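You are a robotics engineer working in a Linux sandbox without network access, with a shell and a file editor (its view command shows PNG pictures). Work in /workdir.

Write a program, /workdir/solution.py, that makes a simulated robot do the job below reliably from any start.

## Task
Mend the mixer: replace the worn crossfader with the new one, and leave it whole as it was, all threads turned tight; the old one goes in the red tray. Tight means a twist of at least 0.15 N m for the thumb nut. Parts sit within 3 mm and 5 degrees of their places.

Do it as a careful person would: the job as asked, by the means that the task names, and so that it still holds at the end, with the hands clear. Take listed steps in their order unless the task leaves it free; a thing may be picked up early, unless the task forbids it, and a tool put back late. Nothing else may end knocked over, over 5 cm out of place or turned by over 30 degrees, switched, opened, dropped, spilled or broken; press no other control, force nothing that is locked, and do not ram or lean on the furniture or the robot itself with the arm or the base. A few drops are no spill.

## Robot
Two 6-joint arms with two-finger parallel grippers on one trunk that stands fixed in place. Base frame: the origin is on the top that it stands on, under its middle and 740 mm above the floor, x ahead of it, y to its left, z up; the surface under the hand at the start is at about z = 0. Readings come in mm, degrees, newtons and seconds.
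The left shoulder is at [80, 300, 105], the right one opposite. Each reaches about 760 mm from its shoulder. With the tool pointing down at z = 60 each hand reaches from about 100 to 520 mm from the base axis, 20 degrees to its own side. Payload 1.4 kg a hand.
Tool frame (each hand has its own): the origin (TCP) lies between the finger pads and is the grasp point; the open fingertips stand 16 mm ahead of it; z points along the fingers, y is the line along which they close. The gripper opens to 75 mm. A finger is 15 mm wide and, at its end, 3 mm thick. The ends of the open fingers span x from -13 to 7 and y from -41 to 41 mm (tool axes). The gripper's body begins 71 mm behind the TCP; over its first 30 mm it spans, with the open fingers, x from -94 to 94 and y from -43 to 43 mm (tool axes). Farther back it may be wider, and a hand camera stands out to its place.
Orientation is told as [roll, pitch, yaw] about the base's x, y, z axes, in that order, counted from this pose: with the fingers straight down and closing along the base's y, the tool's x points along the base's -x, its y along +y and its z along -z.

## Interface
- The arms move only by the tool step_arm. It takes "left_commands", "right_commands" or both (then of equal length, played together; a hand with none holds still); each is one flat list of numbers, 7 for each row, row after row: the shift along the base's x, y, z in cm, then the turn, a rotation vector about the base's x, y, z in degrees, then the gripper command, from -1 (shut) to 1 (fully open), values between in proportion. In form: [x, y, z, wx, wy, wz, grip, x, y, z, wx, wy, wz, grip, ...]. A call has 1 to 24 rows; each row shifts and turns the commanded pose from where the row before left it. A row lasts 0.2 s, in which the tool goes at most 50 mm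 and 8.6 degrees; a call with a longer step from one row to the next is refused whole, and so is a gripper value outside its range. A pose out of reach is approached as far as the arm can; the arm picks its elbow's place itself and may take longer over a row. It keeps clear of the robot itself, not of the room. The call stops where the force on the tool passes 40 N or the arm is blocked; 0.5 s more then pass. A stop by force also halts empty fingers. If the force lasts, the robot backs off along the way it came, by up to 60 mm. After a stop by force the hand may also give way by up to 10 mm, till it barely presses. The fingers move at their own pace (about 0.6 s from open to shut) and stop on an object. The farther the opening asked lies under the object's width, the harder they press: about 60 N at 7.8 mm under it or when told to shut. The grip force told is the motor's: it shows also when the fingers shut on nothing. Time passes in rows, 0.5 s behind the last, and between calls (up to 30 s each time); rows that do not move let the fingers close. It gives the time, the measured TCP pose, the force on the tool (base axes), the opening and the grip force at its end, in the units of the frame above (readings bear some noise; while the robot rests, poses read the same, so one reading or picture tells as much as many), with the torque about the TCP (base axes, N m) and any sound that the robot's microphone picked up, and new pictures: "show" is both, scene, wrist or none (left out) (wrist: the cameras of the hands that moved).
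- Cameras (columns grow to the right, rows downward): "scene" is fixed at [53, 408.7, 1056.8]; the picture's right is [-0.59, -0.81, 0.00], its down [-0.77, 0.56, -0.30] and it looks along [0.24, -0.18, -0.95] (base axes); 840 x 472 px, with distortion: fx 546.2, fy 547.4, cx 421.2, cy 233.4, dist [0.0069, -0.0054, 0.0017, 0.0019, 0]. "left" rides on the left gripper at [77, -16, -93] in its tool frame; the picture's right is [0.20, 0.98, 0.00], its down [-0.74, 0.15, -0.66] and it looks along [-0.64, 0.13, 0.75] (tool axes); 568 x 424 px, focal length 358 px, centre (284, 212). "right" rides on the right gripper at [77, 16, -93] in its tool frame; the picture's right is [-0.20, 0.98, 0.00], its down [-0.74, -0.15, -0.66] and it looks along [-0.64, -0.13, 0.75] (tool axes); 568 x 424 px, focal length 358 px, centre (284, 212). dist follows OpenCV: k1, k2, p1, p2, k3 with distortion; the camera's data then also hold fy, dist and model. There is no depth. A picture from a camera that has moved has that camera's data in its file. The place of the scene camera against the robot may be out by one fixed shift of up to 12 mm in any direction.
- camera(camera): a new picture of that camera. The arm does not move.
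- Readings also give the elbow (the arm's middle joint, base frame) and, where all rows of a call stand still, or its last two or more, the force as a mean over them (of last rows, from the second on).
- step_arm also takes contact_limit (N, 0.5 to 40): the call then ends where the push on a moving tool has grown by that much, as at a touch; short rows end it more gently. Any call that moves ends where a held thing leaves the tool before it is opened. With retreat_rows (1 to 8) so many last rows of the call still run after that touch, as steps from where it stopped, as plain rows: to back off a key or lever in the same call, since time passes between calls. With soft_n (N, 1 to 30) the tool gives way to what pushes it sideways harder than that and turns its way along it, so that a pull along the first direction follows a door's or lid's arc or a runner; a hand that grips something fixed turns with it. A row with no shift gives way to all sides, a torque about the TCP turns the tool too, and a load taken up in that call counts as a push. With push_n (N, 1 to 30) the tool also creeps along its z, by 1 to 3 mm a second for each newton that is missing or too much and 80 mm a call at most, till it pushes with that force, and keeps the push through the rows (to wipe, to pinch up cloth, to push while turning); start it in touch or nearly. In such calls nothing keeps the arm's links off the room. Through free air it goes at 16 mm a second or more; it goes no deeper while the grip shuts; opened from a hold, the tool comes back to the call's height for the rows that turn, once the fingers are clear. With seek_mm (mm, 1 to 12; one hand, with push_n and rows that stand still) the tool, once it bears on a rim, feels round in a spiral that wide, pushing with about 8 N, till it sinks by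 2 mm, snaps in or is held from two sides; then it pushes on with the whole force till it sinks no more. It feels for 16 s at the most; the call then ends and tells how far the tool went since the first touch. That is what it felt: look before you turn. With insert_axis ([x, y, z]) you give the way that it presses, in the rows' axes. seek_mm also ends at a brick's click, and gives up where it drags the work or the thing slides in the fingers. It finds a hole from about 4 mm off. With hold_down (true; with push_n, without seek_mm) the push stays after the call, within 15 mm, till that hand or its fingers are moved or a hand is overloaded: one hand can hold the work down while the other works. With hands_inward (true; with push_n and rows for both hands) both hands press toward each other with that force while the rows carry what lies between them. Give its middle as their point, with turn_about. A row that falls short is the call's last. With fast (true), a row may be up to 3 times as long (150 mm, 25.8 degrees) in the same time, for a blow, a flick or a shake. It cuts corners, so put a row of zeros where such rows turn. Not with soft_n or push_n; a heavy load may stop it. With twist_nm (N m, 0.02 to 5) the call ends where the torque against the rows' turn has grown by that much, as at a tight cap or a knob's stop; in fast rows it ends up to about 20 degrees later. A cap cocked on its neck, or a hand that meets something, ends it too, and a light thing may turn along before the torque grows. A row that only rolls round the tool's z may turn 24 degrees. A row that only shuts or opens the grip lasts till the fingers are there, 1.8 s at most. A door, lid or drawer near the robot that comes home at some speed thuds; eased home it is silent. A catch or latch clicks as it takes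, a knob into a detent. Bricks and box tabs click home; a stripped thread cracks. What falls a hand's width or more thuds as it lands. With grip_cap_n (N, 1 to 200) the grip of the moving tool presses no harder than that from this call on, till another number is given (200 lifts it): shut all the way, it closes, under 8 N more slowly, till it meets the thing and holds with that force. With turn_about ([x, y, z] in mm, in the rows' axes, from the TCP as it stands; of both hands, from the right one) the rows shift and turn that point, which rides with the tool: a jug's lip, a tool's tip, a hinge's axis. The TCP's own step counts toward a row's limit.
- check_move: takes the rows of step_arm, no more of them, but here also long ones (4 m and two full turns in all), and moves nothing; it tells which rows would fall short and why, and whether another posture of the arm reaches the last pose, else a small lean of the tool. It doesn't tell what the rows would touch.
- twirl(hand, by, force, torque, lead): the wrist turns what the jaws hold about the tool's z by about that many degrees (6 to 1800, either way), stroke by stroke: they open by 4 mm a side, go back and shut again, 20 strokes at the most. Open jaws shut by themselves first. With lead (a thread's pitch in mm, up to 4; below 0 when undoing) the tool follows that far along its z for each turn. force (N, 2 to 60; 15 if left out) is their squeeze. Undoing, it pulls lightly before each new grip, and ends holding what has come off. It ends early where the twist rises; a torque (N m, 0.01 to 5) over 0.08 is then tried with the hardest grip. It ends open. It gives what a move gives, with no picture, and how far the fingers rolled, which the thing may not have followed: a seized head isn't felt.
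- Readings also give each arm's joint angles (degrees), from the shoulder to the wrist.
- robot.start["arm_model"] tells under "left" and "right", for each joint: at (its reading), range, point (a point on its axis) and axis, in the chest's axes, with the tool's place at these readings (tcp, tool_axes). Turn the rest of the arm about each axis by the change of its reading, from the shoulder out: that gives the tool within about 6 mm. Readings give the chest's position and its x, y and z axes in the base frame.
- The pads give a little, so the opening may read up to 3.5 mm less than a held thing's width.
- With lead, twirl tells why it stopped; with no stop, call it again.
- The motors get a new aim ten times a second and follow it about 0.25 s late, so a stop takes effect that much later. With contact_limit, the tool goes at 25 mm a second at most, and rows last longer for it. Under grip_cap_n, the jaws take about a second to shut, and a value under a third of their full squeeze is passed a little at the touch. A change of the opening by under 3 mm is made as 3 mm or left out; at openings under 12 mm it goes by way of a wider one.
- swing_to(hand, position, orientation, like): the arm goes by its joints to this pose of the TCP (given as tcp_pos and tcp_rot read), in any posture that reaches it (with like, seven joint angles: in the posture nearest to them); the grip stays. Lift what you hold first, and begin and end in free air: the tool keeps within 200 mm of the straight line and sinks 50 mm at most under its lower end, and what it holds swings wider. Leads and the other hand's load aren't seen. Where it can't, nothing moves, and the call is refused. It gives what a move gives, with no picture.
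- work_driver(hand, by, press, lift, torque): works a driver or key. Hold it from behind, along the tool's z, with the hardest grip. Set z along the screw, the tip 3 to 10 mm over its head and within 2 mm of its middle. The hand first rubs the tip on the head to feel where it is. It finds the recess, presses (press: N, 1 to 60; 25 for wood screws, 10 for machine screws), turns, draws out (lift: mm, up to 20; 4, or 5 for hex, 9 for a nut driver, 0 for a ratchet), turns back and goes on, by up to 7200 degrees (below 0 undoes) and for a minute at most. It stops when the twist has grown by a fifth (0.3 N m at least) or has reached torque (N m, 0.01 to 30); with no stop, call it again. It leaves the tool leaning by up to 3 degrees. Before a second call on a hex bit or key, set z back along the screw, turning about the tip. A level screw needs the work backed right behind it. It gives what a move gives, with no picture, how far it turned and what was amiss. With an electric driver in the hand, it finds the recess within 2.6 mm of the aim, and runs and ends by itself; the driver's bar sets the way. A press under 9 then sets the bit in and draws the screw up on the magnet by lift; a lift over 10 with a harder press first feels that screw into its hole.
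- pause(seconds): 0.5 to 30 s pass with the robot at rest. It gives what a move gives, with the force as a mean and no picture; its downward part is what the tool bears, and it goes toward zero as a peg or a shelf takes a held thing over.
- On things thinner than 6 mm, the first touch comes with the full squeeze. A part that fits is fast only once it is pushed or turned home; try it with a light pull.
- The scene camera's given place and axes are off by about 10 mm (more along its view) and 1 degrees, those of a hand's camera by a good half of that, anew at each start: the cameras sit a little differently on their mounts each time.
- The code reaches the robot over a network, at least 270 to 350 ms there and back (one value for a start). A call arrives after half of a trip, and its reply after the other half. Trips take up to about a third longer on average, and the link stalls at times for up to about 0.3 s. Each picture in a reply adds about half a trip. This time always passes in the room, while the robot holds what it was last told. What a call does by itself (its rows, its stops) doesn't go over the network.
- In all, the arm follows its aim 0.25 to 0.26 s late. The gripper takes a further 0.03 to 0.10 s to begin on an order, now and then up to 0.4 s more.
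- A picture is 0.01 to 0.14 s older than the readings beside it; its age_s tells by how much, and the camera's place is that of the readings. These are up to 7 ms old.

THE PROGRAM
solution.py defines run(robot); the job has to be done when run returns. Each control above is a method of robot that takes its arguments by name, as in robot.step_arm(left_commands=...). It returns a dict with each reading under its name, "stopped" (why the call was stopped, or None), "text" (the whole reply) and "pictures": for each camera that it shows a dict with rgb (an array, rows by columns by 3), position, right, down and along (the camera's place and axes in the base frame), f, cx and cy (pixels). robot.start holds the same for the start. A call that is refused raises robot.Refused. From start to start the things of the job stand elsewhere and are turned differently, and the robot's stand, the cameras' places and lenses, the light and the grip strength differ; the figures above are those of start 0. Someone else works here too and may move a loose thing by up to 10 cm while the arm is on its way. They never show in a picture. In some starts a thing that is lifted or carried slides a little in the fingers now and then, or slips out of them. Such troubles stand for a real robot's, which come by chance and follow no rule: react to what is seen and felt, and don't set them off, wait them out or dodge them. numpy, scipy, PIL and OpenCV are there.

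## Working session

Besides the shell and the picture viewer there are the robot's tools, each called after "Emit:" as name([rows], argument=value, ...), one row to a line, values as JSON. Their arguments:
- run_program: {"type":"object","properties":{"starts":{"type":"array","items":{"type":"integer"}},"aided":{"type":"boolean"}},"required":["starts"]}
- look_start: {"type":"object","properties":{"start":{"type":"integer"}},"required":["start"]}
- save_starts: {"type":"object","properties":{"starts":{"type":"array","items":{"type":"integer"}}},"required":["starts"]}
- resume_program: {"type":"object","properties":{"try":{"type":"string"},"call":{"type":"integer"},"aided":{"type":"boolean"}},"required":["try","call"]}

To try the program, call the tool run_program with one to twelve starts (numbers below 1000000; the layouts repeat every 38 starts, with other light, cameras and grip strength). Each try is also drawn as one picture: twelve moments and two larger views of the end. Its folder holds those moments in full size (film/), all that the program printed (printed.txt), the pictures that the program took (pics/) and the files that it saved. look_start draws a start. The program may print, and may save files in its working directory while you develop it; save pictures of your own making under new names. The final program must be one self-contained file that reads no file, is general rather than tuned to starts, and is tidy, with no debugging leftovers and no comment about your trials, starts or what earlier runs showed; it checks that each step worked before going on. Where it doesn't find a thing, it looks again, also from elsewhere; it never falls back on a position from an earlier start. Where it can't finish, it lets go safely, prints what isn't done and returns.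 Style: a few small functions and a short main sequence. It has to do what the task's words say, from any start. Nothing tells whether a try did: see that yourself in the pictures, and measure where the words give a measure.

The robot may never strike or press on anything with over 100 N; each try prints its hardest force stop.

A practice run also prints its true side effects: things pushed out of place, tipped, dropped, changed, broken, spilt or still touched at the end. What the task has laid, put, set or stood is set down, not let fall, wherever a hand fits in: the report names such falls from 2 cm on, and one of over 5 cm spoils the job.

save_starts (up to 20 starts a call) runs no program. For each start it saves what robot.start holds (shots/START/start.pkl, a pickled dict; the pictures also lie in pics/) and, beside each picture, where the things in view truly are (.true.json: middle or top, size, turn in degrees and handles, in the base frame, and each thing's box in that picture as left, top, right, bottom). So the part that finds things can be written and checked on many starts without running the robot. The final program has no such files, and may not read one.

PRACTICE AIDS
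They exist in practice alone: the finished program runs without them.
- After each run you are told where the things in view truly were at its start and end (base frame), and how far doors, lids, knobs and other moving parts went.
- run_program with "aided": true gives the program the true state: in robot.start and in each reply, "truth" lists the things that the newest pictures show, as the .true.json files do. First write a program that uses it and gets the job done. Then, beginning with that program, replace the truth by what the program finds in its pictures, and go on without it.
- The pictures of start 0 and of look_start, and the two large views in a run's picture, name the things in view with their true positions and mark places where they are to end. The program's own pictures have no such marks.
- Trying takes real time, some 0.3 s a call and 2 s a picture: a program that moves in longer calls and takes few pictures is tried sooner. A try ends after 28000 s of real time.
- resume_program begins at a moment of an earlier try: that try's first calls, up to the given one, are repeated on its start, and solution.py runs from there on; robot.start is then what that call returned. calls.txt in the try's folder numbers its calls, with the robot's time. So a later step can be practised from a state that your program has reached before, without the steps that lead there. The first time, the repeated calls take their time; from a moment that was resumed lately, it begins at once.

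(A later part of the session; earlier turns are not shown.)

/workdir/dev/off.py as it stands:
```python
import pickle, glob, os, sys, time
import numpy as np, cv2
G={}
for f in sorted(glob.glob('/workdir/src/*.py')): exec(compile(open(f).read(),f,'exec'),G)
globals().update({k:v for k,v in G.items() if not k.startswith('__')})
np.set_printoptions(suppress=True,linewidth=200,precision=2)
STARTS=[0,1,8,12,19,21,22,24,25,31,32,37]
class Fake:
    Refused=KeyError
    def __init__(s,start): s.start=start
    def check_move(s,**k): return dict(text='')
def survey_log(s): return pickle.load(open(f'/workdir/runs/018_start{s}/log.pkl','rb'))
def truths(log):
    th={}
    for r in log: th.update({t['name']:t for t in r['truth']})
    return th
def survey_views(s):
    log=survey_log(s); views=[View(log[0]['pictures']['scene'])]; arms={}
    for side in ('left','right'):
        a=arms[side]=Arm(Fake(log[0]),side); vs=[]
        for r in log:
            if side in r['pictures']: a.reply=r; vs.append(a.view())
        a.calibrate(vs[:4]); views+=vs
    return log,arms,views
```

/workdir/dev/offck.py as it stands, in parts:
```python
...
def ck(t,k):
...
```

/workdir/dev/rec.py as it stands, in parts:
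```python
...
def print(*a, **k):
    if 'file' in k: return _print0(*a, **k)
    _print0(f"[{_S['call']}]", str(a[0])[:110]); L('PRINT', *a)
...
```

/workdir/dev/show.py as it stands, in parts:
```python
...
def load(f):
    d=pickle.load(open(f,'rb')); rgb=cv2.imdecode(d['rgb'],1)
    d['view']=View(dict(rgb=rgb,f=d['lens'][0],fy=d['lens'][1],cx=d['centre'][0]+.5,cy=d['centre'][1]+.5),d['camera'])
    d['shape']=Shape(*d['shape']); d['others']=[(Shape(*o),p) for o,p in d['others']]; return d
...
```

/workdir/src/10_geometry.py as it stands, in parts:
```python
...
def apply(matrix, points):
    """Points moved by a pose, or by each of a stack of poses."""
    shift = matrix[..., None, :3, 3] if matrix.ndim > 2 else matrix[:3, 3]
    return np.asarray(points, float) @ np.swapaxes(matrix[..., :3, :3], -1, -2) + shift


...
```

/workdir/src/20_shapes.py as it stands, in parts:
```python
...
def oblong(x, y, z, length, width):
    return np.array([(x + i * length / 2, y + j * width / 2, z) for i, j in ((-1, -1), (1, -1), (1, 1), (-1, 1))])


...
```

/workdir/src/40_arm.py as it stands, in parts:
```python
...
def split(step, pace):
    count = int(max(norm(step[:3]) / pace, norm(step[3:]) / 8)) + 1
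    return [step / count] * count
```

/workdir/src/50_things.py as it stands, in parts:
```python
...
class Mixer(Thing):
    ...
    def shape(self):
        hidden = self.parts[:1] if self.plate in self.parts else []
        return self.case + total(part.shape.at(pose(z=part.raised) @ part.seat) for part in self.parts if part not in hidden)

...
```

```bash
cd /workdir && cat src/70_job.py src/80_main.py; cat dev/rec.py
```

```text
# ---------------------------------------------------------------- the steps of the job

THREAD, LEAD = 6.2, STROKE / 360


def way_to_stand(hand, helper, fader, eager):
    """The hand and the site for the next move that gets the crossfader to stand in the working hand's reach."""
    standing = hand.before(fader, hand.spots(fader, pose(z=1.4, roll=-8)), hand.seats(fader))
    lying = hand.before(fader, hand.spots(fader, LYING), standing)
    ways = (hand, standing), (hand, lying), (helper, standing), (helper, lying), (helper, helper.spots(fader, LYING))
    best, enough = (-np.inf, hand, standing), -np.inf if eager else 15
    for rank, (worker, site) in enumerate(ways):
        choice = best[0] <= enough - 3 * rank and worker.choose(fader, site)
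        if choice:
            best = max(best, (min(worker.ease(fader, choice[0]), 15) - 3 * rank, worker, site), key=lambda way: way[0])
    return best[1:]


def stand_up(hand, fader, helper):
    """Stands the crossfader up by its lever, after moving it to where the hand has room for that."""
    for move in range(6):
        if fader.place[2, 2] > 0.9 and hand.choose(fader, hand.seats(fader)):
            return helper.rest()
        worker, site = way_to_stand(hand, helper, fader, eager=move > 0)
        (helper if worker is hand else hand).rest()
        worker.pick_up(fader, site)
        worker.set_down(site)
    raise Trouble(f"the {fader.name} does not stand")


def pull_off(hand, part, site=None):
    """Pulls a cap or the crossfader out of its seat and sets it down."""
    site = site or hand.spots(part)
    if part in hand.mixer.parts:
        grip = hand.approach(part, site)
        hand.close_in(part, grip.pose)
        hand.shut(part, grip)
        start = hand.arm.tool[2, 3]
        if not (hand.push(8, 88, lambda lag: hand.arm.tool[2, 3] > start + 12) and hand.grips_it()):
            raise Trouble(f"the {part.name} does not come off")
        hand.hold(part)
        hand.set_down(site)


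def stroke(start, end, lead=0):
    """The steps of the screw motion from one pose to another, with a rise along the thread added."""
    share = expm(logm(end @ inv(start)).real / 18)
    path = [pose(z=lead * k / 18) @ np.linalg.matrix_power(share, k) @ start for k in range(19)]
    return steps_along(path)


def stroke_ends(hand, nut, grip):
    """Finds the aims for the clockwise and the other end of a stroke, and leaves the hand at the first."""
    far = pose(yaw=-STROKE) @ grip.pose
    hand.close_in(nut, grip.pose)
    near, hand.as_taken = hand.arm.aim, inv(grip.pose)
    if not any(hand.hover(nut, far, 30) for _ in range(3)):
        raise Trouble("the mixer is never where it was")
    hand.close_in(nut, far, 15)
    return hand.arm.aim, near


def unscrew(hand, nut):
    arm, site = hand.arm, hand.spots(nut)
    if nut in hand.mixer.parts:
        grip = hand.approach(nut, site)
        start, end = stroke_ends(hand, nut, grip)
        for count in range(1, 37):
            arm.opening, lead = 0, min(LEAD, THREAD - nut.raised)
            arm.run([STILL] + stroke(start, end, lead), grip_cap_n=200)
            nut.raised += lead
            if not hand.grips_it():
                raise Trouble(f"the fingers lost the {nut.name}")
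            if lead < LEAD and count % 2:
                if arm.rise(14) > 8:
                    break
                arm.rise(-14)
            arm.opening = grip.width + PLAY
            arm.run([STILL] + stroke(end, start))
        else:
            raise Trouble(f"the {nut.name} does not come off")
        hand.hold(nut)
        hand.set_down(site)


def lift_off(hand, plate):
    site = hand.spots(plate)
    if plate in hand.mixer.parts:
        hand.pick_up(plate, site)
        hand.set_down(site)


def align(hand, seat, heights):
    """Holds a part right over a seat."""
    part = hand.held
    for height in heights:
        hand.arm.follow([hand.mixer.place @ seat @ pose(z=height) @ inv(hand.in_hand)], look=True, settle=True, pace=12)
        hand.track(part, least=0.45 if part is hand.mixer.plate else 0.2)
        hand.inspect()
        miss = apply(inv(hand.mixer.place @ seat) @ hand.place_of(part), part.points) - part.points - (0, 0, part.entry)
        if np.abs(miss[:, :2]).max() < 0.6 and np.abs(miss[:, 2]).max() < 2:
            return


def sinks(hand, seat, depth):
    """Lets the held part down, circling where it would first catch; tells whether it went in."""
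    arm, part = hand.arm, hand.held
    spiral = [pose(yaw=45 * k) @ pose(3.5 * np.sin(np.pi * k / 20)) @ pose(yaw=-45 * k) for k in range(21)]
    arm.rise(-8, pace=2)
    arm.run(steps_along(spiral))
    arm.rise(4 - depth - part.sag, pace=3)
    left = apply(inv(hand.mixer.place @ seat) @ hand.place_of(part), part.points)[:, 2] - part.points[:, 2]
    if left.mean() < part.entry - depth + 5 and np.ptp(left) < 10:
        return True
    arm.rise(4 + depth + part.sag)
    return False


def lower_into_seat(hand, part, depth):
    """Takes a part and lets it down onto its seat, trying a little aside where it catches."""
    site = hand.seats(part)
    hand.pick_up(part, site)
    seat = hand.carry(site)
    align(hand, seat, [part.entry + 15])
    ahead = heading(inv(hand.mixer.place @ seat) @ hand.arm.tool)
    for aside, turn in [(0, 0)] + [(2.2, turn) for turn in (0, 180, 60, 240, 120, 300)]:
        align(hand, seat @ pose(*apply(pose(yaw=ahead + turn), (aside, 0, 0))), [part.entry] * 4)
        if sinks(hand, seat, depth):
            return
    raise Trouble(f"the {part.name} does not go onto its seat")


def press_on(hand, part):
    """Presses a part home, after a new grip has let it settle straight on its seat."""
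    arm = hand.arm
    arm.sounds = ""
    lower_into_seat(hand, part, part.entry - 1)
    for most in (45, 80):
        arm.relax(3)
        arm.set_opening(hand.grip.width + 8)
        arm.set_opening(0)
        if hand.push(-5, most, lambda lag: "snap" in arm.sounds):
            arm.relax()
            return hand.let_go(seated=True)
    raise Trouble(f"the {part.name} does not click home")


def put_in(hand, fader, helper):
    stand_up(hand, fader, helper)
    press_on(hand, fader)


def lay_on(hand, plate):
    """The plate hides its seat, so the empty hand measures the seat first, from where it will hold the plate."""
    grip = hand.plan(plate, hand.seats(plate))[0]
    hand.arm.opening, grip.cost = grip.width + PLAY, grip.cost - 6
    if not any(hand.hover(hand.mixer, plate.seat @ grip.pose) for _ in range(3)):
        raise Trouble("the mixer is never where it was")
    for _ in range(2):
        hand.arm.follow([hand.mixer.place @ plate.seat @ pose(z=plate.entry) @ grip.pose], look=True, settle=True, pace=12)
        hand.track(hand.mixer, NEAR)
    lower_into_seat(hand, plate, plate.entry)
    hand.let_go(seated=True)


def tighten(hand, idle):
    """Turns the gripped nut on in small steps; tells whether the twist rose well over 0.15 N m."""
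    arm, credit = hand.arm, 0
    centre = (arm.tool @ inv(hand.grip.pose))[:3, 3]
    for _ in range(12):
        step = step_between(arm.tool, pose(*centre, yaw=-3) @ pose(*-centre) @ arm.tool)
        arm.run([step, STILL, STILL])
        credit += max(arm.read("torque")[2] - idle - 0.15, 0)
        if credit > 0.25:
            arm.run([-step])
            return True
    return False


def run_down(hand, nut, grip, idle):
    """Turns a nut on with a light grip till it meets resistance; idle gathers the twists read before that."""
    arm, (end, start) = hand.arm, stroke_ends(hand, nut, grip)
    while len(idle) < 26:
        arm.run([STILL] + stroke(end, start))
        arm.opening, lead, before = 0, min(LEAD, max(nut.raised, 0)), arm.tool
        ran = arm.play([STILL] + stroke(start, end, -lead) + [STILL] * 2, grip_cap_n=25, twist_nm=0.2)
        nut.raised += heading(arm.tool @ inv(before)) / 360
        if arm.read("finger_gap") < grip.width - 6:
            hand.hold(nut)
            raise Trouble(f"the {nut.name} is not on its stud")
        if not ran or arm.read("torque")[2] > np.median(idle) + 0.15:
            return True
        idle.append(arm.read("torque")[2])
        arm.opening = grip.width + PLAY
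    return False


def screw_on(hand, nut):
    """Sets a nut on its stud and turns it tight; one that binds early or never does is taken off again."""
    if nut not in hand.mixer.parts:
        lower_into_seat(hand, nut, nut.entry - THREAD)
        nut.raised = THREAD
        hand.let_go(seated=True)
    idle = [0.05]
    for _ in range(4):
        grip = hand.approach(nut, hand.seats(nut))
        if not run_down(hand, nut, grip, idle):
            break
        hand.shut(nut, grip)
        tight = tighten(hand, np.median(idle))
        hand.let_go()
        if tight and nut.raised < 2:
            nut.raised = 0
            return
        if tight:
            break
    nut.raised = np.clip(nut.raised, 0, THREAD)
    unscrew(hand, nut)
    raise Trouble(f"the {nut.name} does not get tight")


# ---------------------------------------------------------------- the job

def discover(robot, arms, views, thing):
    """Finds a thing in the views so far, or else in more of them."""
    for swings in ((), (60, 20, 0), (100, -20, 0)):
        if swings:
            views += [view for arm in arms for view in arm.scan(swings)] + [scene_view(robot)]
        thing.place = find(views, thing)
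        if thing.place is not None:
            return thing
    raise Trouble(f"the {thing.name} is not to be seen")


def scene_view(robot):
    return View(robot.camera(camera="scene")["pictures"]["scene"])


def survey(robot):
    """Looks round with all cameras; gives the hand that is to work, the tray and the new crossfader."""
    arms, views = [Arm(robot, "left"), Arm(robot, "right")], [View(robot.start["pictures"]["scene"])]
    for arm in arms:
        own = [arm.view(), *arm.scan((0, 80, 40))]
        arm.calibrate(own)
        views += own
    views.append(scene_view(robot))
    mixer = discover(robot, arms, views, Mixer())
    plate = apply(mixer.place, (0, -90, 0))
    arm, idle = sorted(arms, key=lambda arm: arm.bearing(plate)[1])
    views += idle.scan([0]) + arm.scan((120, 155, -114, -76, -38))
    views.append(scene_view(robot))
    tray = discover(robot, arms, views, red_tray())
    fader = discover(robot, arms, views, crossfader("new crossfader", BLUE, BLUE))
    things = [mixer, tray, fader]
    hand, helper = (Hand(a, Bench(views, things, robot_parts(a, b)), mixer) for a, b in ((arm, idle), (idle, arm)))
    swing, radius = arm.bearing(plate)
    hand.travel(arm.lookout(swing, np.clip(radius - 90, 120, 290)))
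    hand.locate(mixer)
    return hand, helper, tray, fader


def scrap(hand, fader, tray):
    """Pulls the worn crossfader out and sets it down along the middle of the tray."""
    places = np.array([pose(x, 0, 4, yaw=yaw) for x in (-15, 0, 15) for yaw in range(0, 360, 15)])
    site = Site(places, 10 * np.abs(places[:, 0, 0]) - 0.3 * np.abs(places[:, 0, 3]), tray)
    if fader in hand.mixer.parts:
        pull_off(hand, fader, site)
    elif tray.distance(apply(fader.place, (0, 0, 8))) > 0:
        hand.pick_up(fader, site)
        hand.set_down(site)
    if tray.distance(apply(fader.place, (0, 0, 8))) > 0:
        raise Trouble(f"the {fader.name} is not in the tray")


def steps_of_job(helper, tray, new_fader):
    mixer = helper.mixer
    return [(stand_up, new_fader, helper),
            *((pull_off, part) for part in mixer.caps),
            *((unscrew, part) for part in mixer.nuts),
            (lift_off, mixer.plate),
            (scrap, mixer.fader, tray),
            (put_in, new_fader, helper),
            (lay_on, mixer.plate),
            *((screw_on, part) for part in mixer.nuts),
            *((press_on, part) for part in mixer.caps)]


def describe(step, part, *_):
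    return f"{step.__name__.replace('_', ' ')} the {part.name}"


def works(action, *arguments):
    """Runs an action, and tells what went wrong if it did not work."""
    try:
        action(*arguments)
    except Trouble as trouble:
        print(f"Trouble: {trouble}.")
        return False
    return True


def attempt(hands, step, *arguments):
    """Tries a step a few times, with the hands freed after each try that fails."""
    for _ in range(4):
        if works(step, hands[0], *arguments):
            return True
        for hand in hands:
            if not any(works(hand.recover) for _ in range(3)):
                return False
    return False


def run(robot):
    try:
        *hands, tray, new_fader = survey(robot)
    except Trouble as trouble:
        return print(f"Nothing is done: {trouble}.")
    steps = steps_of_job(hands[1], tray, new_fader)
    while steps and attempt(hands, *steps[0]):
        steps.pop(0)
    for hand in hands:
        works(hand.rest)
    print(f"Not done: {', '.join(describe(*step) for step in steps)}." if steps else "The mixer is mended.")


# ---- practice recorder (not part of the final program)
import pickle as _pickle, json as _json, os as _os, time as _time, traceback as _tb
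np.set_printoptions(suppress=True, linewidth=200, precision=1)
_LOG = open('log.txt', 'w'); _S = dict(call=0, pic=0, truth={}, views=[], t=0)
def L(*a):
    print(f"[{_S['call']}|{_S['t']:.0f}]", *a, file=_LOG); _LOG.flush()
class _Proxy:
    def __init__(s, r): s._r = r; s.start = r.start; s.Refused = r.Refused
    def __getattr__(s, n):
        f = getattr(s._r, n)
        def g(**k):
            _S['call'] += 1
            if _S['t'] > _S.get('cap', 1e9): raise RuntimeError('practice time cap')
            try: r = f(**k)
            except s._r.Refused as e: L('REFUSED', n, e); raise
            _S['t'] = r.get('time', _S['t'])
            for t in r.get('truth') or []: _S['truth'][t['name']] = t
            _S['now'] = r.get('truth') or _S.get('now')
            if n == 'step_arm':
                side = 'left' if 'left_commands' in k else 'right'; rows = np.reshape(k[side + '_commands'], (-1, 7))
                o = {a: b for a, b in k.items() if 'commands' not in a and a != 'show'}
                L('   .', side[0], len(rows), 'd', rows[:, :3].sum(0) * 10, rows[:, 3:6].sum(0), '->', np.array(r[side + '_tcp_pos']), np.array(r[side + '_tcp_rot']),
                  'gap', r[side + '_finger_gap'], 'F', np.array(r[side + '_ft_force']), 'Tz', r[side + '_torque'][2], o or '', 'PIC' if r['pictures'] else '', ('HEARD ' + str(r['heard'])) if r.get('heard') else '', ('STOP ' + str(r['stopped'])) if r['stopped'] else '', [(a, b) for a, b in r.items() if 'reach' in a] or '')
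                if 'seek_mm' in k: L('   text', [l for l in r['text'].split('\n') if not l.startswith(('left_', 'right_', 'chest', 'time'))])
            if n == 'check_move' and 'every' not in r['text']: L('   check', r['text'][:150])
            return r
        return g
def _wrap(cls, name, fmt):
    f = getattr(cls, name)
    def g(s, *a, **k):
        r = f(s, *a, **k)
        try: L(name, fmt(s, r, *a, **k))
        except Exception as e: L(name, 'logfail', repr(e))
        return r
    setattr(cls, name, g)
_fit0 = fit
def fit(view, shape, guess, spread, others=(), search=0, faint=30):
    r = _fit0(view, shape, guess, spread, others, search, faint); _S['fit'] = (view, shape, guess, r, others, spread, search); return r
def _snap(tag):
    view, shape, guess, (place, q), others, spread, search = _S['fit']
    _os.makedirs('fits', exist_ok=True)
    _pickle.dump(dict(rgb=cv2.imencode('.png', view.rgb.astype(np.uint8))[1], lens=view.lens, centre=view.centre, camera=view.camera, shape=(shape.faces, shape.lines), guess=guess, place=place, q=q, spread=spread, search=search,
                      others=[((o.faces, o.lines), p) for o, p in others], truth=_S.get('now')), open(f"fits/{_S['call']:04d}_{tag}.pkl", 'wb'))
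    return f"q={q:.2f} moved {step_between(guess, place)}"
_measure0 = measure
def measure(view, thing, guess, doubt, others, search, centre=UPRIGHT):
    r = _S['score'] = _measure0(view, thing, guess, doubt, others, search, centre)
    _S['fit'] = (view, thing.shape.at(inv(centre)), guess @ centre, (r[0] @ centre, r[1]), view.hand + others, doubt, search); return r
_wrap(Hand, 'track', lambda s, r, thing, *a, **k: f"{thing.name} {r} {_snap('track')} miss {step_between(s.arm.tool, s.place_of(thing))[:3]}")
_wrap(Hand, 'inspect', lambda s, r: f"{s.held.name} {_snap('inspect')}")
_wrap(Hand, 'feel_level', lambda s, r, thing, g: f"{thing.name} level {thing.level:.1f}")
_wrap(Hand, 'locate', lambda s, r, thing, *a, **k: f"{thing.name} at {thing.place[:3, 3]} up {thing.place[2, :3]} hd {heading(thing.place):.0f} truth {[(t['centre'], t['yaw']) for t in _S.get('now') or [] if 'centre' in t and norm(np.array(t['centre'][:2]) - thing.place[:2, 3]) < 40]}")
_wrap(Hand, 'plan', lambda s, r, thing, site: f"{thing.name} w{r[0].width} lean{r[0].lean} to {(site.frame @ r[1])[:3, 3]} roll {s.arm.posture(s.place_of(thing) @ r[0].pose)[5]:.0f}->{s.arm.posture(site.frame @ r[1] @ r[0].pose)[5]:.0f}")
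_sinks0 = sinks
def sinks(hand, seat, depth):
    _S['left'] = None; rise = hand.arm.rise
    def rec(h, pace=6):
        if h > 0: _S['left'] = (inv(hand.mixer.place @ seat) @ hand.place_of(hand.held))[:3, 3]
        return rise(h, pace)
    hand.arm.rise = rec
    try: r = _sinks0(hand, seat, depth)
    finally: del hand.arm.rise
    L('SINKS', hand.held.name, r, (inv(hand.mixer.place @ seat) @ hand.place_of(hand.held))[:3, 3] if r else _S['left'], 'entry-depth', hand.held.entry - depth); return r
_find0 = find
def find(views, thing, others=()):
    r = _find0(views, thing, others); _os.makedirs('finds', exist_ok=True); sh = lambda l: [((o.faces, o.lines), p) for o, p in l]
    _pickle.dump(dict(views=[dict(rgb=cv2.imencode('.png', v.rgb.astype(np.uint8))[1], lens=v.lens, centre=v.centre, camera=v.camera, hand=sh(v.hand)) for v in views], name=thing.name, parts=[p.name for p in getattr(thing, 'parts', [])],
        others=sh(others), old=thing.place, result=r, truth=list(_S['truth'].values())), open(f"finds/{_S['call']:04d}_{thing.name.replace(' ', '-')}.pkl", 'wb'))
    L('find', thing.name, len(views), None if r is None else (r[:3, 3], round(heading(r))))
    return r
def _parts(mixer, tray, fader): return [mixer, tray, fader, mixer.fader, mixer.plate, *mixer.nuts, *mixer.caps]
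def _dump(hand, helper, tray, fader, k):
    al = _parts(hand.mixer, tray, fader)
    _pickle.dump(dict(step=k, call=_S['call'], side=hand.arm.side, hands=[dict(mount=h.arm.mount, opening=h.arm.opening, mat=h.bench.mat.astype(np.float16), open=h.bench.open.astype(np.float16)) for h in (hand, helper)],
                      places=[t.place for t in al], raised=[t.raised for t in al], loose=[al.index(t) for t in hand.bench.things], parts=[al.index(t) for t in hand.mixer.parts]), open(f'ck{k:02d}.pkl', 'wb'))
def _load(robot, c):
    d = _pickle.load(open(f"/workdir/runs/{c['try']}/ck{c['step']:02d}.pkl", 'rb')); _S['call'] = d['call']
    now = robot.start; robot.start = _pickle.load(open('/workdir/shots/0/start.pkl', 'rb'))
    arms = [Arm(robot, s) for s in (d['side'], 'left' if d['side'] == 'right' else 'right')]
    mixer, tray, fader = Mixer(), red_tray(), crossfader("new crossfader", BLUE, BLUE); al = _parts(mixer, tray, fader)
    for t, p, r in zip(al, d['places'], d['raised']): t.place, t.raised = p, r
    things = [al[i] for i in d['loose']]; mixer.parts = [al[i] for i in d['parts']]; hands = []
    for a, b, h in zip(arms, arms[::-1], d['hands']):
        a.reply, a.mount, a.opening = now, h['mount'], h['opening']; a.aim = a.tool
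        bench = Bench.__new__(Bench); bench.things, bench.fixtures = things, robot_parts(a, b); xx, yy = np.meshgrid(*[np.arange(360) * 5] * 2); bench.cells = np.dstack([xx - 600, yy - 900, 0 * xx]); bench.mat, bench.open = h['mat'].astype(np.float32), h['open'].astype(np.float32)
        hands.append(Hand(a, bench, mixer))
    return hands[0], hands[1], tray, fader
_survey0, _steps0, _attempt0, _run0 = survey, steps_of_job, attempt, run
def _cfg(): return _json.load(open('/workdir/tmp/cfg.json'))
def survey(robot):
    _S['first'] = 0; _S['last'] = _cfg().get('last', 99); _S['cap'] = robot.start['time'] + _cfg().get('cap', 3000)
    if robot.start['time'] > 0:
        c = min(_cfg()['resume'], key=lambda c: norm(np.array(c['tcp']) - robot.start[c['side'] + '_tcp_pos']))
        _S['first'] = c['step']; r = _load(robot, c)
    else: r = _survey0(robot)
    _S['state'] = r; L('SURVEY', r[0].arm.side, [(t.name, t.place[:2, 3], round(heading(t.place))) for t in r[0].bench.things])
    return r
def steps_of_job(*a):
    _S['k'] = _S['first']; return _steps0(*a)[_S['first']:_S['last'] + 1]
def attempt(hands, *st):
    k = _S['k']; _S['k'] += 1; _dump(*_S['state'], k); arm = _S['state'][0].arm
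    L('STEP', k, st[0].__name__, st[1].name, _json.dumps(dict(side=arm.side, tcp=list(arm.read('tcp_pos'))))); return _attempt0(hands, *st)
_print0 = print
def print(*a, **k):
    if 'file' in k: return _print0(*a, **k)
    _print0(f"[{_S['call']}]", str(a[0])[:110]); L('PRINT', *a)
def run(robot):
    try: _run0(_Proxy(robot))
    except Exception:
        L('CRASH', _tb.format_exc()); _print0(_tb.format_exc()[-700:])
    L('END cpu', round(_time.process_time()))
```

```bash
cd /workdir && cat dev/offck.py dev/lg.sh dev/show.py; W=170 sh dev/lg.sh 030_start21 200 240 | cut -c1-170 | grep -v check | head -30
```

```text
"""offline checkpoint loader: hand, helper, tray, fader = ck(TRY, step)"""
import sys; sys.path.insert(0,'/workdir/dev')
from off import *
def ck(t,k):
    d=pickle.load(open(f'/workdir/runs/{t}/ck{k:02d}.pkl','rb')); robot=Fake(pickle.load(open('/workdir/shots/0/start.pkl','rb')))
    arms=[Arm(robot,s) for s in (d['side'],'left' if d['side']=='right' else 'right')]
    mixer,tray,fader=Mixer(),red_tray(),crossfader("new crossfader",BLUE,BLUE); al=[mixer,tray,fader,mixer.fader,mixer.plate,*mixer.nuts,*mixer.caps]
    for th,p,r in zip(al,d['places'],d['raised']): th.place,th.raised=p,r
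    things=[al[i] for i in d['loose']]; mixer.parts=[al[i] for i in d['parts']]; hands=[]
    for a,b,h in zip(arms,arms[::-1],d['hands']):
        a.mount=h['mount']; bench=Bench.__new__(Bench); bench.things,bench.fixtures=things,robot_parts(a,b); xx,yy=np.meshgrid(*[np.arange(360)*5]*2); bench.cells=np.dstack([xx-600,yy-900,0*xx]); bench.mat,bench.open=h['mat'].astype(np.float32),h['open'].astype(np.float32)
        hands.append(Hand(a,bench,mixer))
    return hands[0],hands[1],tray,fader
def why(h,th,g,site=None):
    site=site or h.site_of(th); tools=h.tools(th,site,g); sl=[h.arm.slack(pose(z=l)@tools).min() for l in (0,20,45,75)]; pts=apply(tools,hand_points(g.width+PLAY))
    return f"w{g.width} lean{g.lean} slack {np.round(sl)} down {tools[0,0,2,2]:.2f} room {h.bench.room(pts,[th,site.host]).min():.0f} body {h.bench.room(pts[...,16:,:],[th]).min():.0f} low {pts[...,4:,2].min():.0f} rate {h.rate(th,site,g)[0]:.0f}"
#!/bin/sh
# lg.sh TRY from to [grep pattern]
awk -F'[][|]' -v a=$2 -v b=$3 '$2>=a && $2<=b' runs/$1/log.txt | grep -v '    check ' | grep -E "${4:-.}" | sed -e 's/  */ /g; s/\[ /[/g; s/ \]/]/g; s/|[0-9]*\] \./]/; s/{"side.*//; s/; the commanded.*//; s/.grip_cap_n.: /cap/' | cut -c1-${W:-190}
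"""show.py TRY scale cols calls... : overlays of recorded fits -> tmp/o.png"""
import sys; sys.path.insert(0,'/workdir/dev')
from off import *
def load(f):
    d=pickle.load(open(f,'rb')); rgb=cv2.imdecode(d['rgb'],1)
    d['view']=View(dict(rgb=rgb,f=d['lens'][0],fy=d['lens'][1],cx=d['centre'][0]+.5,cy=d['centre'][1]+.5),d['camera'])
    d['shape']=Shape(*d['shape']); d['others']=[(Shape(*o),p) for o,p in d['others']]; return d
def draw(d,sc,places=None):
    v=d['view']; im=cv2.resize(np.clip(255*(v.rgb/255)**.75,0,255).astype(np.uint8),None,fx=sc,fy=sc,interpolation=cv2.INTER_CUBIC if sc>1 else cv2.INTER_AREA)
    for p,c in places or ((d['guess'],(0,120,255)),(d['place'],(255,255,0))):
        e=Edges(v,d['shape'],p,d['others'],30)
        for u in v.pixels(apply(p,e.points)): cv2.circle(im,tuple(((u+.5)*sc-.5).round().astype(int).tolist()),0 if sc<1.5 else 1,c,-1)
    return im
if __name__=='__main__':
    t,sc,cols=sys.argv[1],float(sys.argv[2]),int(sys.argv[3]); ims=[]
    for c in sys.argv[4:]:
        tt,c=c.split(':') if ':' in c else (t,c)
        n,_,tag=c.partition('_')
        for f in sorted(glob.glob(f'/workdir/runs/{tt}/fits/{int(n):04d}_{tag}*.pkl')):
            d=load(f); im=draw(d,sc); cv2.putText(im,f"{os.path.basename(f)[:-4]} q{d['q']:.2f}",(4,14),0,.5,(255,0,255),1); ims.append(im)
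    ims+=[ims[0]*0]*(-len(ims)%cols)
    cv2.imwrite('/workdir/tmp/o.png',np.vstack([np.hstack(ims[i:i+cols]) for i in range(0,len(ims),cols)])[...,::-1])
[200] l 1 d [0. 0. -5.] [0. 0. 0.1] -> [58.2 121. 21.6] [0.1 -0.1 -15.1] gap 22.3 F [0.6 -0.3 3.3] Tz 0.02 
[201] l 1 d [0. 0. -5.] [0. 0.1 0.] -> [58.5 120.9 21.5] [0. 0.2 -15.] gap 22.3 F [0.7 0.7 5.6] Tz 0.03 
[202] l 1 d [0. 0. -5.] [0.1 -0.1 -0.1] -> [58.5 120.9 21.3] [-0.1 0.3 -15.] gap 22.3 F [1.3 0.2 12.2] Tz 0.03 
[203] l 2 d [-0.3 -0.3 8.5] [-0.3 0.2 0.] -> [57.9 121. 21.6] [-0.2 0.3 -15.2] gap 22.3 F [0.6 -1.4 4.] Tz 0.02 
[204] l 1 d [0. 0. 0.] [0. 0. 0.] -> [58.3 120.2 21.2] [-0.3 0.2 -15.2] gap 41.2 F [0.5 0.2 1.2] Tz 0.01 
[205] l 6 d [0.2 -0.8 49.9] [0. 0. 0.] -> [58.8 121.2 66.] [0.1 0.5 -15.1] gap 41.2 F [-0.4 0.4 0.1] Tz 0.0 PIC 
[205|593] find left nut 1 (array([58.9, 121.7, -0.5]), 180)
[205|593] locate left nut at [58.9 121.7 -0.5] up [-0. -0. 1.] hd 180 truth [([54.0, 117.0, 8.0], -58.0)]
[205|593] STEP 5 unscrew right nut 
[235|593] PRINT Trouble: there is no way to move the right nut.
[236] l 1 d [0.1 1.1 -2.2] [0.2 0.2 -0.1] -> [58.5 120.3 66.8] [-0.1 0.4 -15.2] gap 41.2 F [0.8 -1.3 -0.5] Tz -0.04 
[237] l 6 d [0. -0.1 50.] [0. 0. 0.] -> [58.9 121.8 114.1] [0.5 0.6 -15.1] gap 41.2 F [-0.7 0.2 0.2] Tz -0.05 PIC 
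[237|618] PRINT Trouble: there is no way to move the right nut.
[238] l 1 d [0.1 0.7 -1.9] [0.4 -0.1 0.] -> [58.7 121.6 114.4] [0.3 0.6 -15.1] gap 41.2 F [0.5 0. -0.3] Tz 0.02 
[239] l 5 d [0. -0.1 45.] [0. 0. 0.] -> [58.7 122.7 158.6] [0.4 0.6 -15.1] gap 41.2 F [-0.3 0.8 -0.3] Tz 0.01 PIC 
[239|623] PRINT Trouble: there is no way to move the right nut.
[240] l 1 d [-0.2 1. -0.5] [0. 0.2 0.] -> [59. 122.6 158.7] [0.3 0.5 -15.1] gap 41.2 F [1.3 0.3 0.4] Tz -0.02 
```

```bash
cd /workdir && W=190 sh dev/lg.sh 030_start25 328 350 | grep -v ' check' | head -40; W=190 sh dev/lg.sh 030_start25 0 2000 'plan\|locate\|SURVEY\|STEP' | head -40
```

```text
[328] r 1 d [0. 0. -5.] [0.1 0.3 0.1] -> [444.9 -514.2 26.7] [-2. -8.8 -60.] gap 19.0 F [0. 0.8 3.2] Tz 0.01 
[329] r 2 d [0.7 -1.2 8.5] [-0.4 -0.8 -0.2] -> [445.5 -513.5 26.8] [-2. -8.8 -59.9] gap 19.0 F [-4.6 4. 0.4] Tz 0.01 
[330] r 1 d [0. 0. 0.] [0. 0. 0.] -> [445.2 -514.4 26.8] [-2. -8.8 -60.] gap 37.0 F [-1.6 0. 0.] Tz -0.01 
[331] r 6 d [0.3 -0.1 50.] [0. 0. 0.] -> [445.6 -513.4 72.4] [-2.2 -8.6 -59.9] gap 37.0 F [-5.6 2.7 -1.8] Tz 0.05 PIC 
[331|1034] find worn crossfader 1 (array([445.4, -516.3, 3.8]), 120)
[331|1034] locate worn crossfader at [445.4 -516.3 3.8] up [0. 0. 1.] hd 120 truth [([448.0, -520.0, 23.0], 118.0), ([451.0, -519.0, 13.0], 118.0)]
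[331|1034] STEP 8 put_in new crossfader 
[335|1034] plan new crossfader w19.1 lean0 to [406.7 -156.9 32.4] roll -71->-105
[337] r 24 d [-308.6 109.3 76.2] [5.8 5.7 6.3] -> [137.4 -404.9 151.3] [0. -0.6 -53.6] gap 37.0 F [1.1 0.1 -1.] Tz -0.07 
[338] r 24 d [-238.6 -30.7 14.7] [1.3 0.6 -40.] -> [-99.5 -434.9 165.] [-0.6 0.5 -94.] gap 37.0 F [1.7 0.8 -1.1] Tz -0.06 
[339] r 21 d [-68.2 -50.4 -75.6] [1.4 -0.1 33.1] -> [-132.2 -448.3 171.2] [3.8 3.4 -65.] gap 37.0 F [-1.5 -1.9 0.5] Tz -0.01 PIC STOP stopped in row 8 (right hand): the arm was blocked (fore
[339|1053] PRINT Trouble: stopped in row 8 (right hand): the arm was blocked (forearm on something outside)
[340] r 1 d [0.7 -0.6 1.1] [0. -0.3 0.1] -> [-133.9 -450.1 170.6] [3.2 3.1 -65.] gap 37.0 F [-1.4 -1.1 0.7] Tz -0.04 
[341] r 3 d [-8. -9. -1.7] [-2.2 2. 0.] -> [-133.9 -450.1 170.6] [3.2 3.1 -65.] gap 37.0 F [-1.9 -1.7 0.2] Tz -0.01 PIC [('right hand out of reach, approached as far as the arm can', 'row 1 
[341|1055] PRINT Trouble: a pose is out of reach.
[342] r 1 d [0.7 -0.6 1.1] [0. -0.3 0.1] -> [-133.9 -450. 170.6] [3.2 3.1 -65.] gap 37.0 F [-0.7 -0.4 0.1] Tz 0.04 
[343] r 2 d [-6.1 -6.8 -1.2] [-1.6 1.5 0.] -> [-133.9 -450. 170.6] [3.2 3.1 -65.] gap 37.0 F [-1.1 -1.7 1.1] Tz -0.01 PIC [('right hand out of reach, approached as far as the arm can', 'row 
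[343|1058] PRINT Trouble: a pose is out of reach.
[344] r 1 d [0.7 -0.6 1.1] [0. -0.2 0.1] -> [-133.9 -450. 170.6] [3.2 3.1 -65.] gap 37.0 F [-0.9 -0.6 0.8] Tz -0.02 
[345] r 2 d [-5.9 -6.6 -1.1] [-1.6 1.4 0.] -> [-133.8 -450. 170.6] [3.2 3.1 -65.] gap 37.0 F [-2.1 -1. 1.2] Tz -0.04 PIC [('right hand out of reach, approached as far as the arm can', 'row 1
[345|1060] PRINT Trouble: a pose is out of reach.
[347] r 24 d [187.8 20.1 -20.6] [-3.6 3.7 -27.6] -> [-133.8 -450. 170.6] [3.2 3.1 -65.] gap 37.0 F [-1. 0.1 0.1] Tz -0.01 [('right hand out of reach, approached as far as the arm can', 'row 
[349] r 24 d [187.8 20.1 -20.6] [-3.5 3.7 -27.6] -> [-133.8 -450. 170.6] [3.2 3.1 -65.] gap 37.0 F [-0.9 -1.8 1.4] Tz -0.01 [('right hand out of reach, approached as far as the arm can', 'ro
```

```bash
cd /workdir && ls runs/030_start25 runs/030_start25/film; grep -n "out of reach" runs/030_start25/log.txt | head -2 | cut -c150-700; W=190 sh dev/lg.sh 030_start25 0 100 'plan|locate|SURVEY|STEP' | head -20; cat runs/030_start25/printed.txt | head -20; cat dev/off.py | head -60
```

```text
runs/030_start25:
calls.txt
ck00.pkl
ck01.pkl
ck02.pkl
ck03.pkl
ck04.pkl
ck05.pkl
ck06.pkl
ck07.pkl
ck08.pkl
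film
film.png
finds
fits
log.txt
pics
printed.txt
solution.py

runs/030_start25/film:
00_0s.png
01_22s.png
02_60s.png
03_114s.png
04_186s.png
05_240s.png
06_340s.png
07_424s.png
08_596s.png
09_739s.png
10_964s.png
11_1065s.png
 [('right hand out of reach, approached as far as the arm can', 'row 1 (row 1: joint 4 at its end (1 is at the shoulder); short by 6.0 mm and 1.0 degrees)')]

[19|79] locate mixer at [326.2 -231.7 -2.4] up [-0. 0. 1.] hd 134 truth [([328.0, -227.0, 38.0], 132.0)]
[19|79] SURVEY right [('mixer', array([326.2, -231.7]), 134), ('red tray', array([451.2, -515.6]), 120), ('new crossfader', array([147.7, -134.7]), -20)]
[19|79] STEP 0 stand_up new crossfader 
[23|79] plan new crossfader w21.4 lean0 to [-129.5 -225.5 10.] roll -80->28
[27|121] locate new crossfader at [149. -142.9 10.4] up [-0. -1. -0.] hd -21 truth [([147.0, -125.0, 10.0], 157.0)]
[32|133] plan new crossfader w21.4 lean0 to [-129.5 -225.5 10.] roll -78->28
[45|161] locate new crossfader at [-127.9 -227.3 19.6] up [0. -1. 0.] hd -60 truth [([-123.0, -220.0, 10.0], 118.0)]
[49|161] plan new crossfader w7.8 lean37 to [-160. -480. 1.4] roll 69->10
[52|197] locate new crossfader at [-132.7 -233.7 13.7] up [0. -1. -0.] hd -60 truth [([-123.0, -220.0, 10.0], 118.0)]
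[58|214] plan new crossfader w7.8 lean37 to [-160. -480. 1.4] roll 72->10
[72|251] locate new crossfader at [-168.9 -485.3 3.5] up [0. -0. 1.] hd 119 truth [([-169.0, -496.0, 19.0], -62.0)]
[74|251] STEP 1 pull_off left cap 
[76|251] plan left cap w13.5 lean10 to [300. -20. 0.] roll -109->-74
[88|293] plan left cap w13.5 lean10 to [300. -20. 0.] roll -109->-74
[99|314] locate left cap at [301.5 -21.8 2.1] up [0. -0. 1.] hd 135 truth [([295.0, -19.0, 9.0], 133.0)]
[99|314] STEP 2 pull_off right cap 
[339] Trouble: stopped in row 8 (right hand): the arm was blocked (forearm on something outside); the commanded pose
[341] Trouble: a pose is out of reach.
[343] Trouble: a pose is out of reach.
[345] Trouble: a pose is out of reach.
[351] Trouble: a pose is out of reach.
[351] Not done: put in the new crossfader, lay on the face plate, screw on the left nut, screw on the right nut, pre
import pickle, glob, os, sys, time
import numpy as np, cv2
G={}
for f in sorted(glob.glob('/workdir/src/*.py')): exec(compile(open(f).read(),f,'exec'),G)
globals().update({k:v for k,v in G.items() if not k.startswith('__')})
np.set_printoptions(suppress=True,linewidth=200,precision=2)
STARTS=[0,1,8,12,19,21,22,24,25,31,32,37]
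class Fake:
    Refused=KeyError
    def __init__(s,start): s.start=start
    def check_move(s,**k): return dict(text='')
def survey_log(s): return pickle.load(open(f'/workdir/runs/018_start{s}/log.pkl','rb'))
def truths(log):
    th={}
    for r in log: th.update({t['name']:t for t in r['truth']})
    return th
def survey_views(s):
    log=survey_log(s); views=[View(log[0]['pictures']['scene'])]; arms={}
    for side in ('left','right'):
        a=arms[side]=Arm(Fake(log[0]),side); vs=[]
        for r in log:
            if side in r['pictures']: a.reply=r; vs.append(a.view())
        a.calibrate(vs[:4]); views+=vs
    return log,arms,views
```

View /workdir/runs/030_start25/film/11_1065s.png

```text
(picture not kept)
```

```bash
cd /workdir && W=190 sh dev/lg.sh 030_start25 49 74 | head -50; ls runs/030_start25/pics | tail -5
```

```text
[49|161] plan new crossfader w7.8 lean37 to [-160. -480. 1.4] roll 69->10
[51] r 24 d [34.8 -0.2 18.7] [-36.7 10.6 -87.4] -> [-93.5 -205. 92.1] [-0.7 36.8 29.8] gap 26.0 F [-0.9 0.8 0.8] Tz -0.05 
[52] r 10 d [0. 0. 0.] [0. 0. 0.] -> [-93.8 -206.2 91.6] [-0.8 37.2 29.9] gap 26.0 F [0.3 0.6 0.] Tz 0.01 PIC 
[52|197] find new crossfader 1 (array([-132.7, -233.7, 13.7]), -60)
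[52|197] locate new crossfader at [-132.7 -233.7 13.7] up [0. -1. -0.] hd -60 truth [([-123.0, -220.0, 10.0], 118.0)]
[53] r 15 d [8.7 0.6 -47.7] [0.3 -0.1 -0.2] -> [-84.8 -205.1 44.1] [-0.4 36.9 29.8] gap 26.0 F [0.9 -0.1 -0.5] Tz 0.01 PIC 
[53|203] track new crossfader True q=0.88 moved [-0.8 -0.1 -1. -0. -0. -0.] miss [-48.7 -28.6 -31.4]
[54] r 13 d [-14.2 -8.4 -21.1] [-0.1 0.1 0.2] -> [-99.3 -212.7 23.1] [-0.5 36.9 29.6] gap 26.0 F [0.8 0.4 -0.1] Tz 0.0 PIC 
[54|207] track new crossfader True q=0.70 moved [-0.4 0.8 -1.5 -0.1 -0. 0.] miss [-34.6 -20.2 -11.8]
[55] r 11 d [0.1 0. -1.5] [-0.2 0. 0.3] -> [-99.5 -213. 21.8] [-0.6 37.1 30.1] gap 26.0 F [0.8 0.4 -0.3] Tz 0.0 PIC 
[55|210] track new crossfader True q=0.72 moved [-0.3 -0.1 0.7 -0.1 -0. 0.1] miss [-34.7 -20.1 -9.8]
[56] r 1 d [0. 0. 0.] [0. 0. 0.] -> [-99. -212.8 21.9] [-0.5 37.1 30.1] gap 7.0 F [-1.7 -0.7 -0.3] Tz -0.03 {cap200} 
[57] r 5 d [-0.1 0.1 44.9] [0. 0. 0.] -> [-98.7 -213.8 65.4] [-0.8 37.1 29.9] gap 7.0 F [0.1 0.5 -1.2] Tz -0.02 
[58|214] plan new crossfader w7.8 lean37 to [-160. -480. 1.4] roll 72->10
[60] r 24 d [190.4 39.7 84.7] [39.7 -18.9 40.8] -> [91. -172.7 150.] [0.1 0. 76.2] gap 7.0 F [-1.6 -0.9 -2.] Tz 0.03 
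[61] r 24 d [65.2 -214.7 0.] [0. 0. -118.7] -> [155.3 -387.4 150.5] [-0.4 0. -42.5] gap 7.0 F [-0.3 2.3 -2.1] Tz 0.02 
[62] r 24 d [-254.5 -48.8 -16.7] [-12.6 18.7 -99.6] -> [-97.8 -437. 134.2] [-2.6 -22. -141.3] gap 7.0 F [-0.9 -1.9 0.6] Tz 0.01 
[63] r 18 d [-58.4 -42. -40.4] [-14.7 17.3 -6.5] -> [-155.8 -477.7 92.6] [0.1 -44.7 -150.] gap 7.0 F [0.2 0. -0.6] Tz -0.02 PIC 
[63|237] inspect new crossfader q=0.42 moved [-0.1 -0.1 0.1 -0.2 0.3 -0.]
[64] r 12 d [-0.6 -0.2 -32.2] [0.2 0. -0.1] -> [-156. -478.8 60.5] [-0.1 -44.6 -149.8] gap 7.0 F [-0.5 -0.1 -1.6] Tz 0.03 
[65] r 1 d [0. 0. -5.] [0. 0. 0.] -> [-155.9 -478.3 56.9] [-0.1 -44.8 -149.8] gap 7.0 F [1.3 0.7 1.3] Tz -0.02 
[66] r 1 d [0. 0. -5.] [0. -0.2 0.] -> [-156.5 -478. 51.8] [-0.1 -44.7 -149.9] gap 7.0 F [1.6 1.7 -1.4] Tz -0.02 
[67] r 1 d [0. 0. -5.] [0.1 -0.1 0.1] -> [-156.9 -478.6 47.1] [-0.1 -44.5 -149.9] gap 7.0 F [-0.1 -0.1 1.1] Tz -0.07 
[68] r 1 d [0. 0. -5.] [-0.1 0.1 0.1] -> [-159.4 -481.2 46.9] [0.1 -45.6 -150.] gap 7.0 F [0.5 -0.9 1.8] Tz 0.0 
[69] r 1 d [0. 0. -5.] [0.5 -0.6 0.] -> [-162.1 -483.4 46.6] [0.2 -46.2 -150.] gap 7.0 F [0.2 1. 3.2] Tz -0.01 
[70] r 2 d [-6.1 -4.6 8.1] [-1.4 2.1 -0.2] -> [-164.1 -484.8 46.7] [0.1 -46.8 -150.] gap 7.0 F [-0.2 0.8 0.4] Tz 0.01 
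[71] r 1 d [0. 0. 0.] [0. 0. 0.] -> [-163.5 -484.1 45.5] [0.1 -46.8 -150.] gap 26.0 F [-0.3 -0.8 0.5] Tz -0.01 
[72] r 6 d [0. 0. 50.] [0. 0. 0.] -> [-162.6 -483.5 93.] [0. -46.4 -150.] gap 26.0 F [0.3 -0.5 -0.6] Tz 0.01 PIC 
[72|251] find new crossfader 1 (array([-168.9, -485.3, 3.5]), 119)
[72|251] locate new crossfader at [-168.9 -485.3 3.5] up [0. -0. 1.] hd 119 truth [([-169.0, -496.0, 19.0], -62.0)]
[74|251] STEP 1 pull_off left cap 
389_right.png
391_right.json
391_right.png
393_right.json
393_right.png
```

```bash
cd /workdir && cat > tmp/m1.py <<'E'
import sys; sys.path.insert(0,'/workdir/dev')
from offck import *
def mapimg(h,sc=2):
    b=h.bench; im=np.zeros((360,360,3),np.uint8); im[b.open>0]=(90,90,90); im[b.mat>0]=(60,140,60); im[b.mat>30]=(80,180,80)
    im=cv2.resize(im,None,fx=sc,fy=sc,interpolation=cv2.INTER_NEAREST)
    P=lambda p:tuple((((np.asarray(p)[:2]-b.CORNER)/5+.5)*sc).astype(int).tolist())
    for t in b.things+b.fixtures:
        c=apply(t.place,oblong(0,0,0,*t.size[:2])); cv2.polylines(im,[np.array([P(x) for x in c])],True,(255,255,0) if t in b.things else (0,128,255),1)
    return im,P
if __name__=='__main__':
    ims=[]
    for a in sys.argv[1:]:
        t,k=a.split(':'); h,he,tray,f=ck(t,int(k)); im,P=mapimg(h)
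        ims.append(np.rot90(im[40:680,60:560].transpose(1,0,2),2).copy())
    cv2.imwrite('/workdir/tmp/o.png',np.hstack(ims))
E
python3 tmp/m1.py 030_start25:8 030_start21:5; python3 - <<'E'
import json,glob
for f in glob.glob('/workdir/shots/25/pics/*scene*.true.json'):
    d=json.load(open(f))
    for t in d if isinstance(d,list) else d.get('things',d): print({k:v for k,v in t.items() if k in('name','centre','size','yaw')})
E
```

```text
{'name': 'scratch mixer', 'centre': [328.0, -227.0, 38.0], 'size': [220.0, 300.0, 76.0], 'yaw': 132.0}
{'name': 'face plate', 'centre': [383.0, -177.0, 69.0], 'size': [218.0, 147.0, 21.0], 'yaw': 132.0}
{'name': 'thumb nut', 'centre': [475.0, -208.0, 69.0], 'size': [24.0, 24.0, 16.0], 'yaw': 132.0}
{'name': 'black fader cap', 'centre': [380.0, -228.0, 72.0], 'size': [24.0, 14.0, 18.0], 'yaw': 132.0}
{'name': 'thumb nut', 'centre': [361.0, -82.0, 69.0], 'size': [24.0, 24.0, 16.0], 'yaw': 132.0}
{'name': 'black fader cap', 'centre': [332.0, -175.0, 72.0], 'size': [24.0, 14.0, 18.0], 'yaw': 132.0}
{'name': 'red fader cap', 'centre': [407.0, -155.0, 72.0], 'size': [14.0, 24.0, 18.0], 'yaw': 132.0}
{'name': 'worn crossfader', 'centre': [407.0, -155.0, 54.0], 'size': [84.0, 20.0, 38.0], 'yaw': 132.0}
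{'name': 'scrap tray', 'size': [144.0, 104.0], 'yaw': 118.0}
{'name': 'red tray', 'centre': [451.0, -519.0, 13.0], 'size': [150.0, 110.0, 25.0], 'yaw': 118.0}
{'name': 'leaflet', 'centre': [269.0, -677.0, 133.0], 'size': [420.0, 193.0, 265.0], 'yaw': 127.0}
```

View /workdir/tmp/o.png

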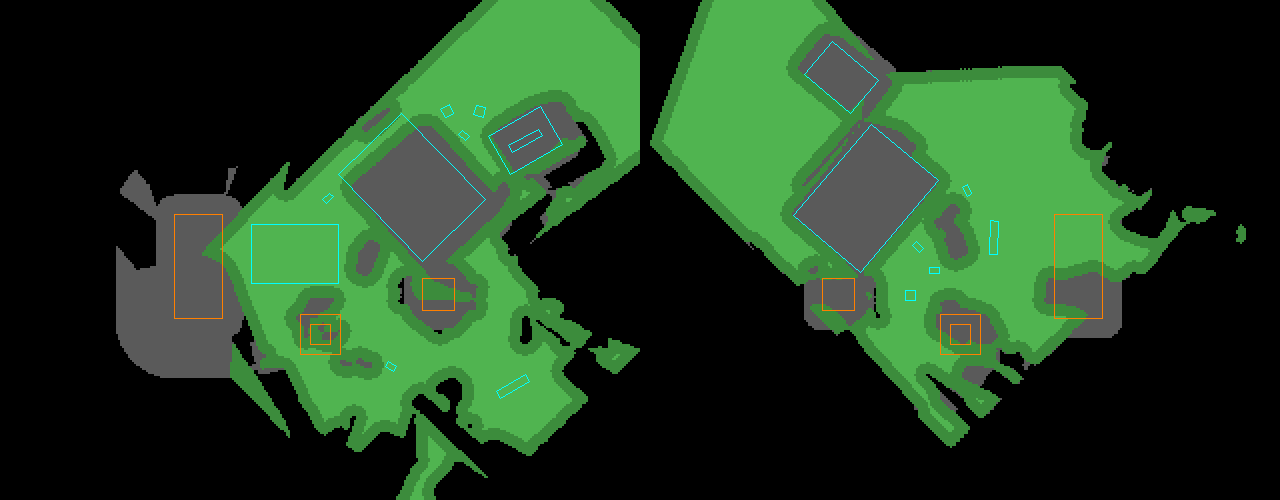

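```bash
cd /workdir && python3 - <<'E'
import cv2,glob,numpy as np
im=cv2.imread('runs/030_start25/film.png'); print(im.shape)
h=im.shape[0]
cv2.imwrite('tmp/o.png',im[int(h*0.55):])
E
grep -n "blocked" runs/030_start25/calls.txt | head -3 | cut -c1-300; ls runs/030_start25/pics | head -40 | tr '\n' ' '
```

```text
(1000, 1280, 3)
000_left.json 000_left.png 000_right.json 000_right.png 000_scene.json 000_scene.png 001_left.json 001_left.png 002_left.json 002_left.png 004_left.json 004_left.png 005_right.json 005_right.png 007_right.json 007_right.png 008_right.json 008_right.png 010_scene.json 010_scene.png 011_left.json 011_left.png 013_right.json 013_right.png 014_right.json 014_right.png 020_right.json 020_right.png 021_right.json 021_right.png 023_right.json 023_right.png 024_scene.json 024_scene.png 029_right.json 029_right.png 039_right.json 039_right.png 041_right.json 041_right.png 
```

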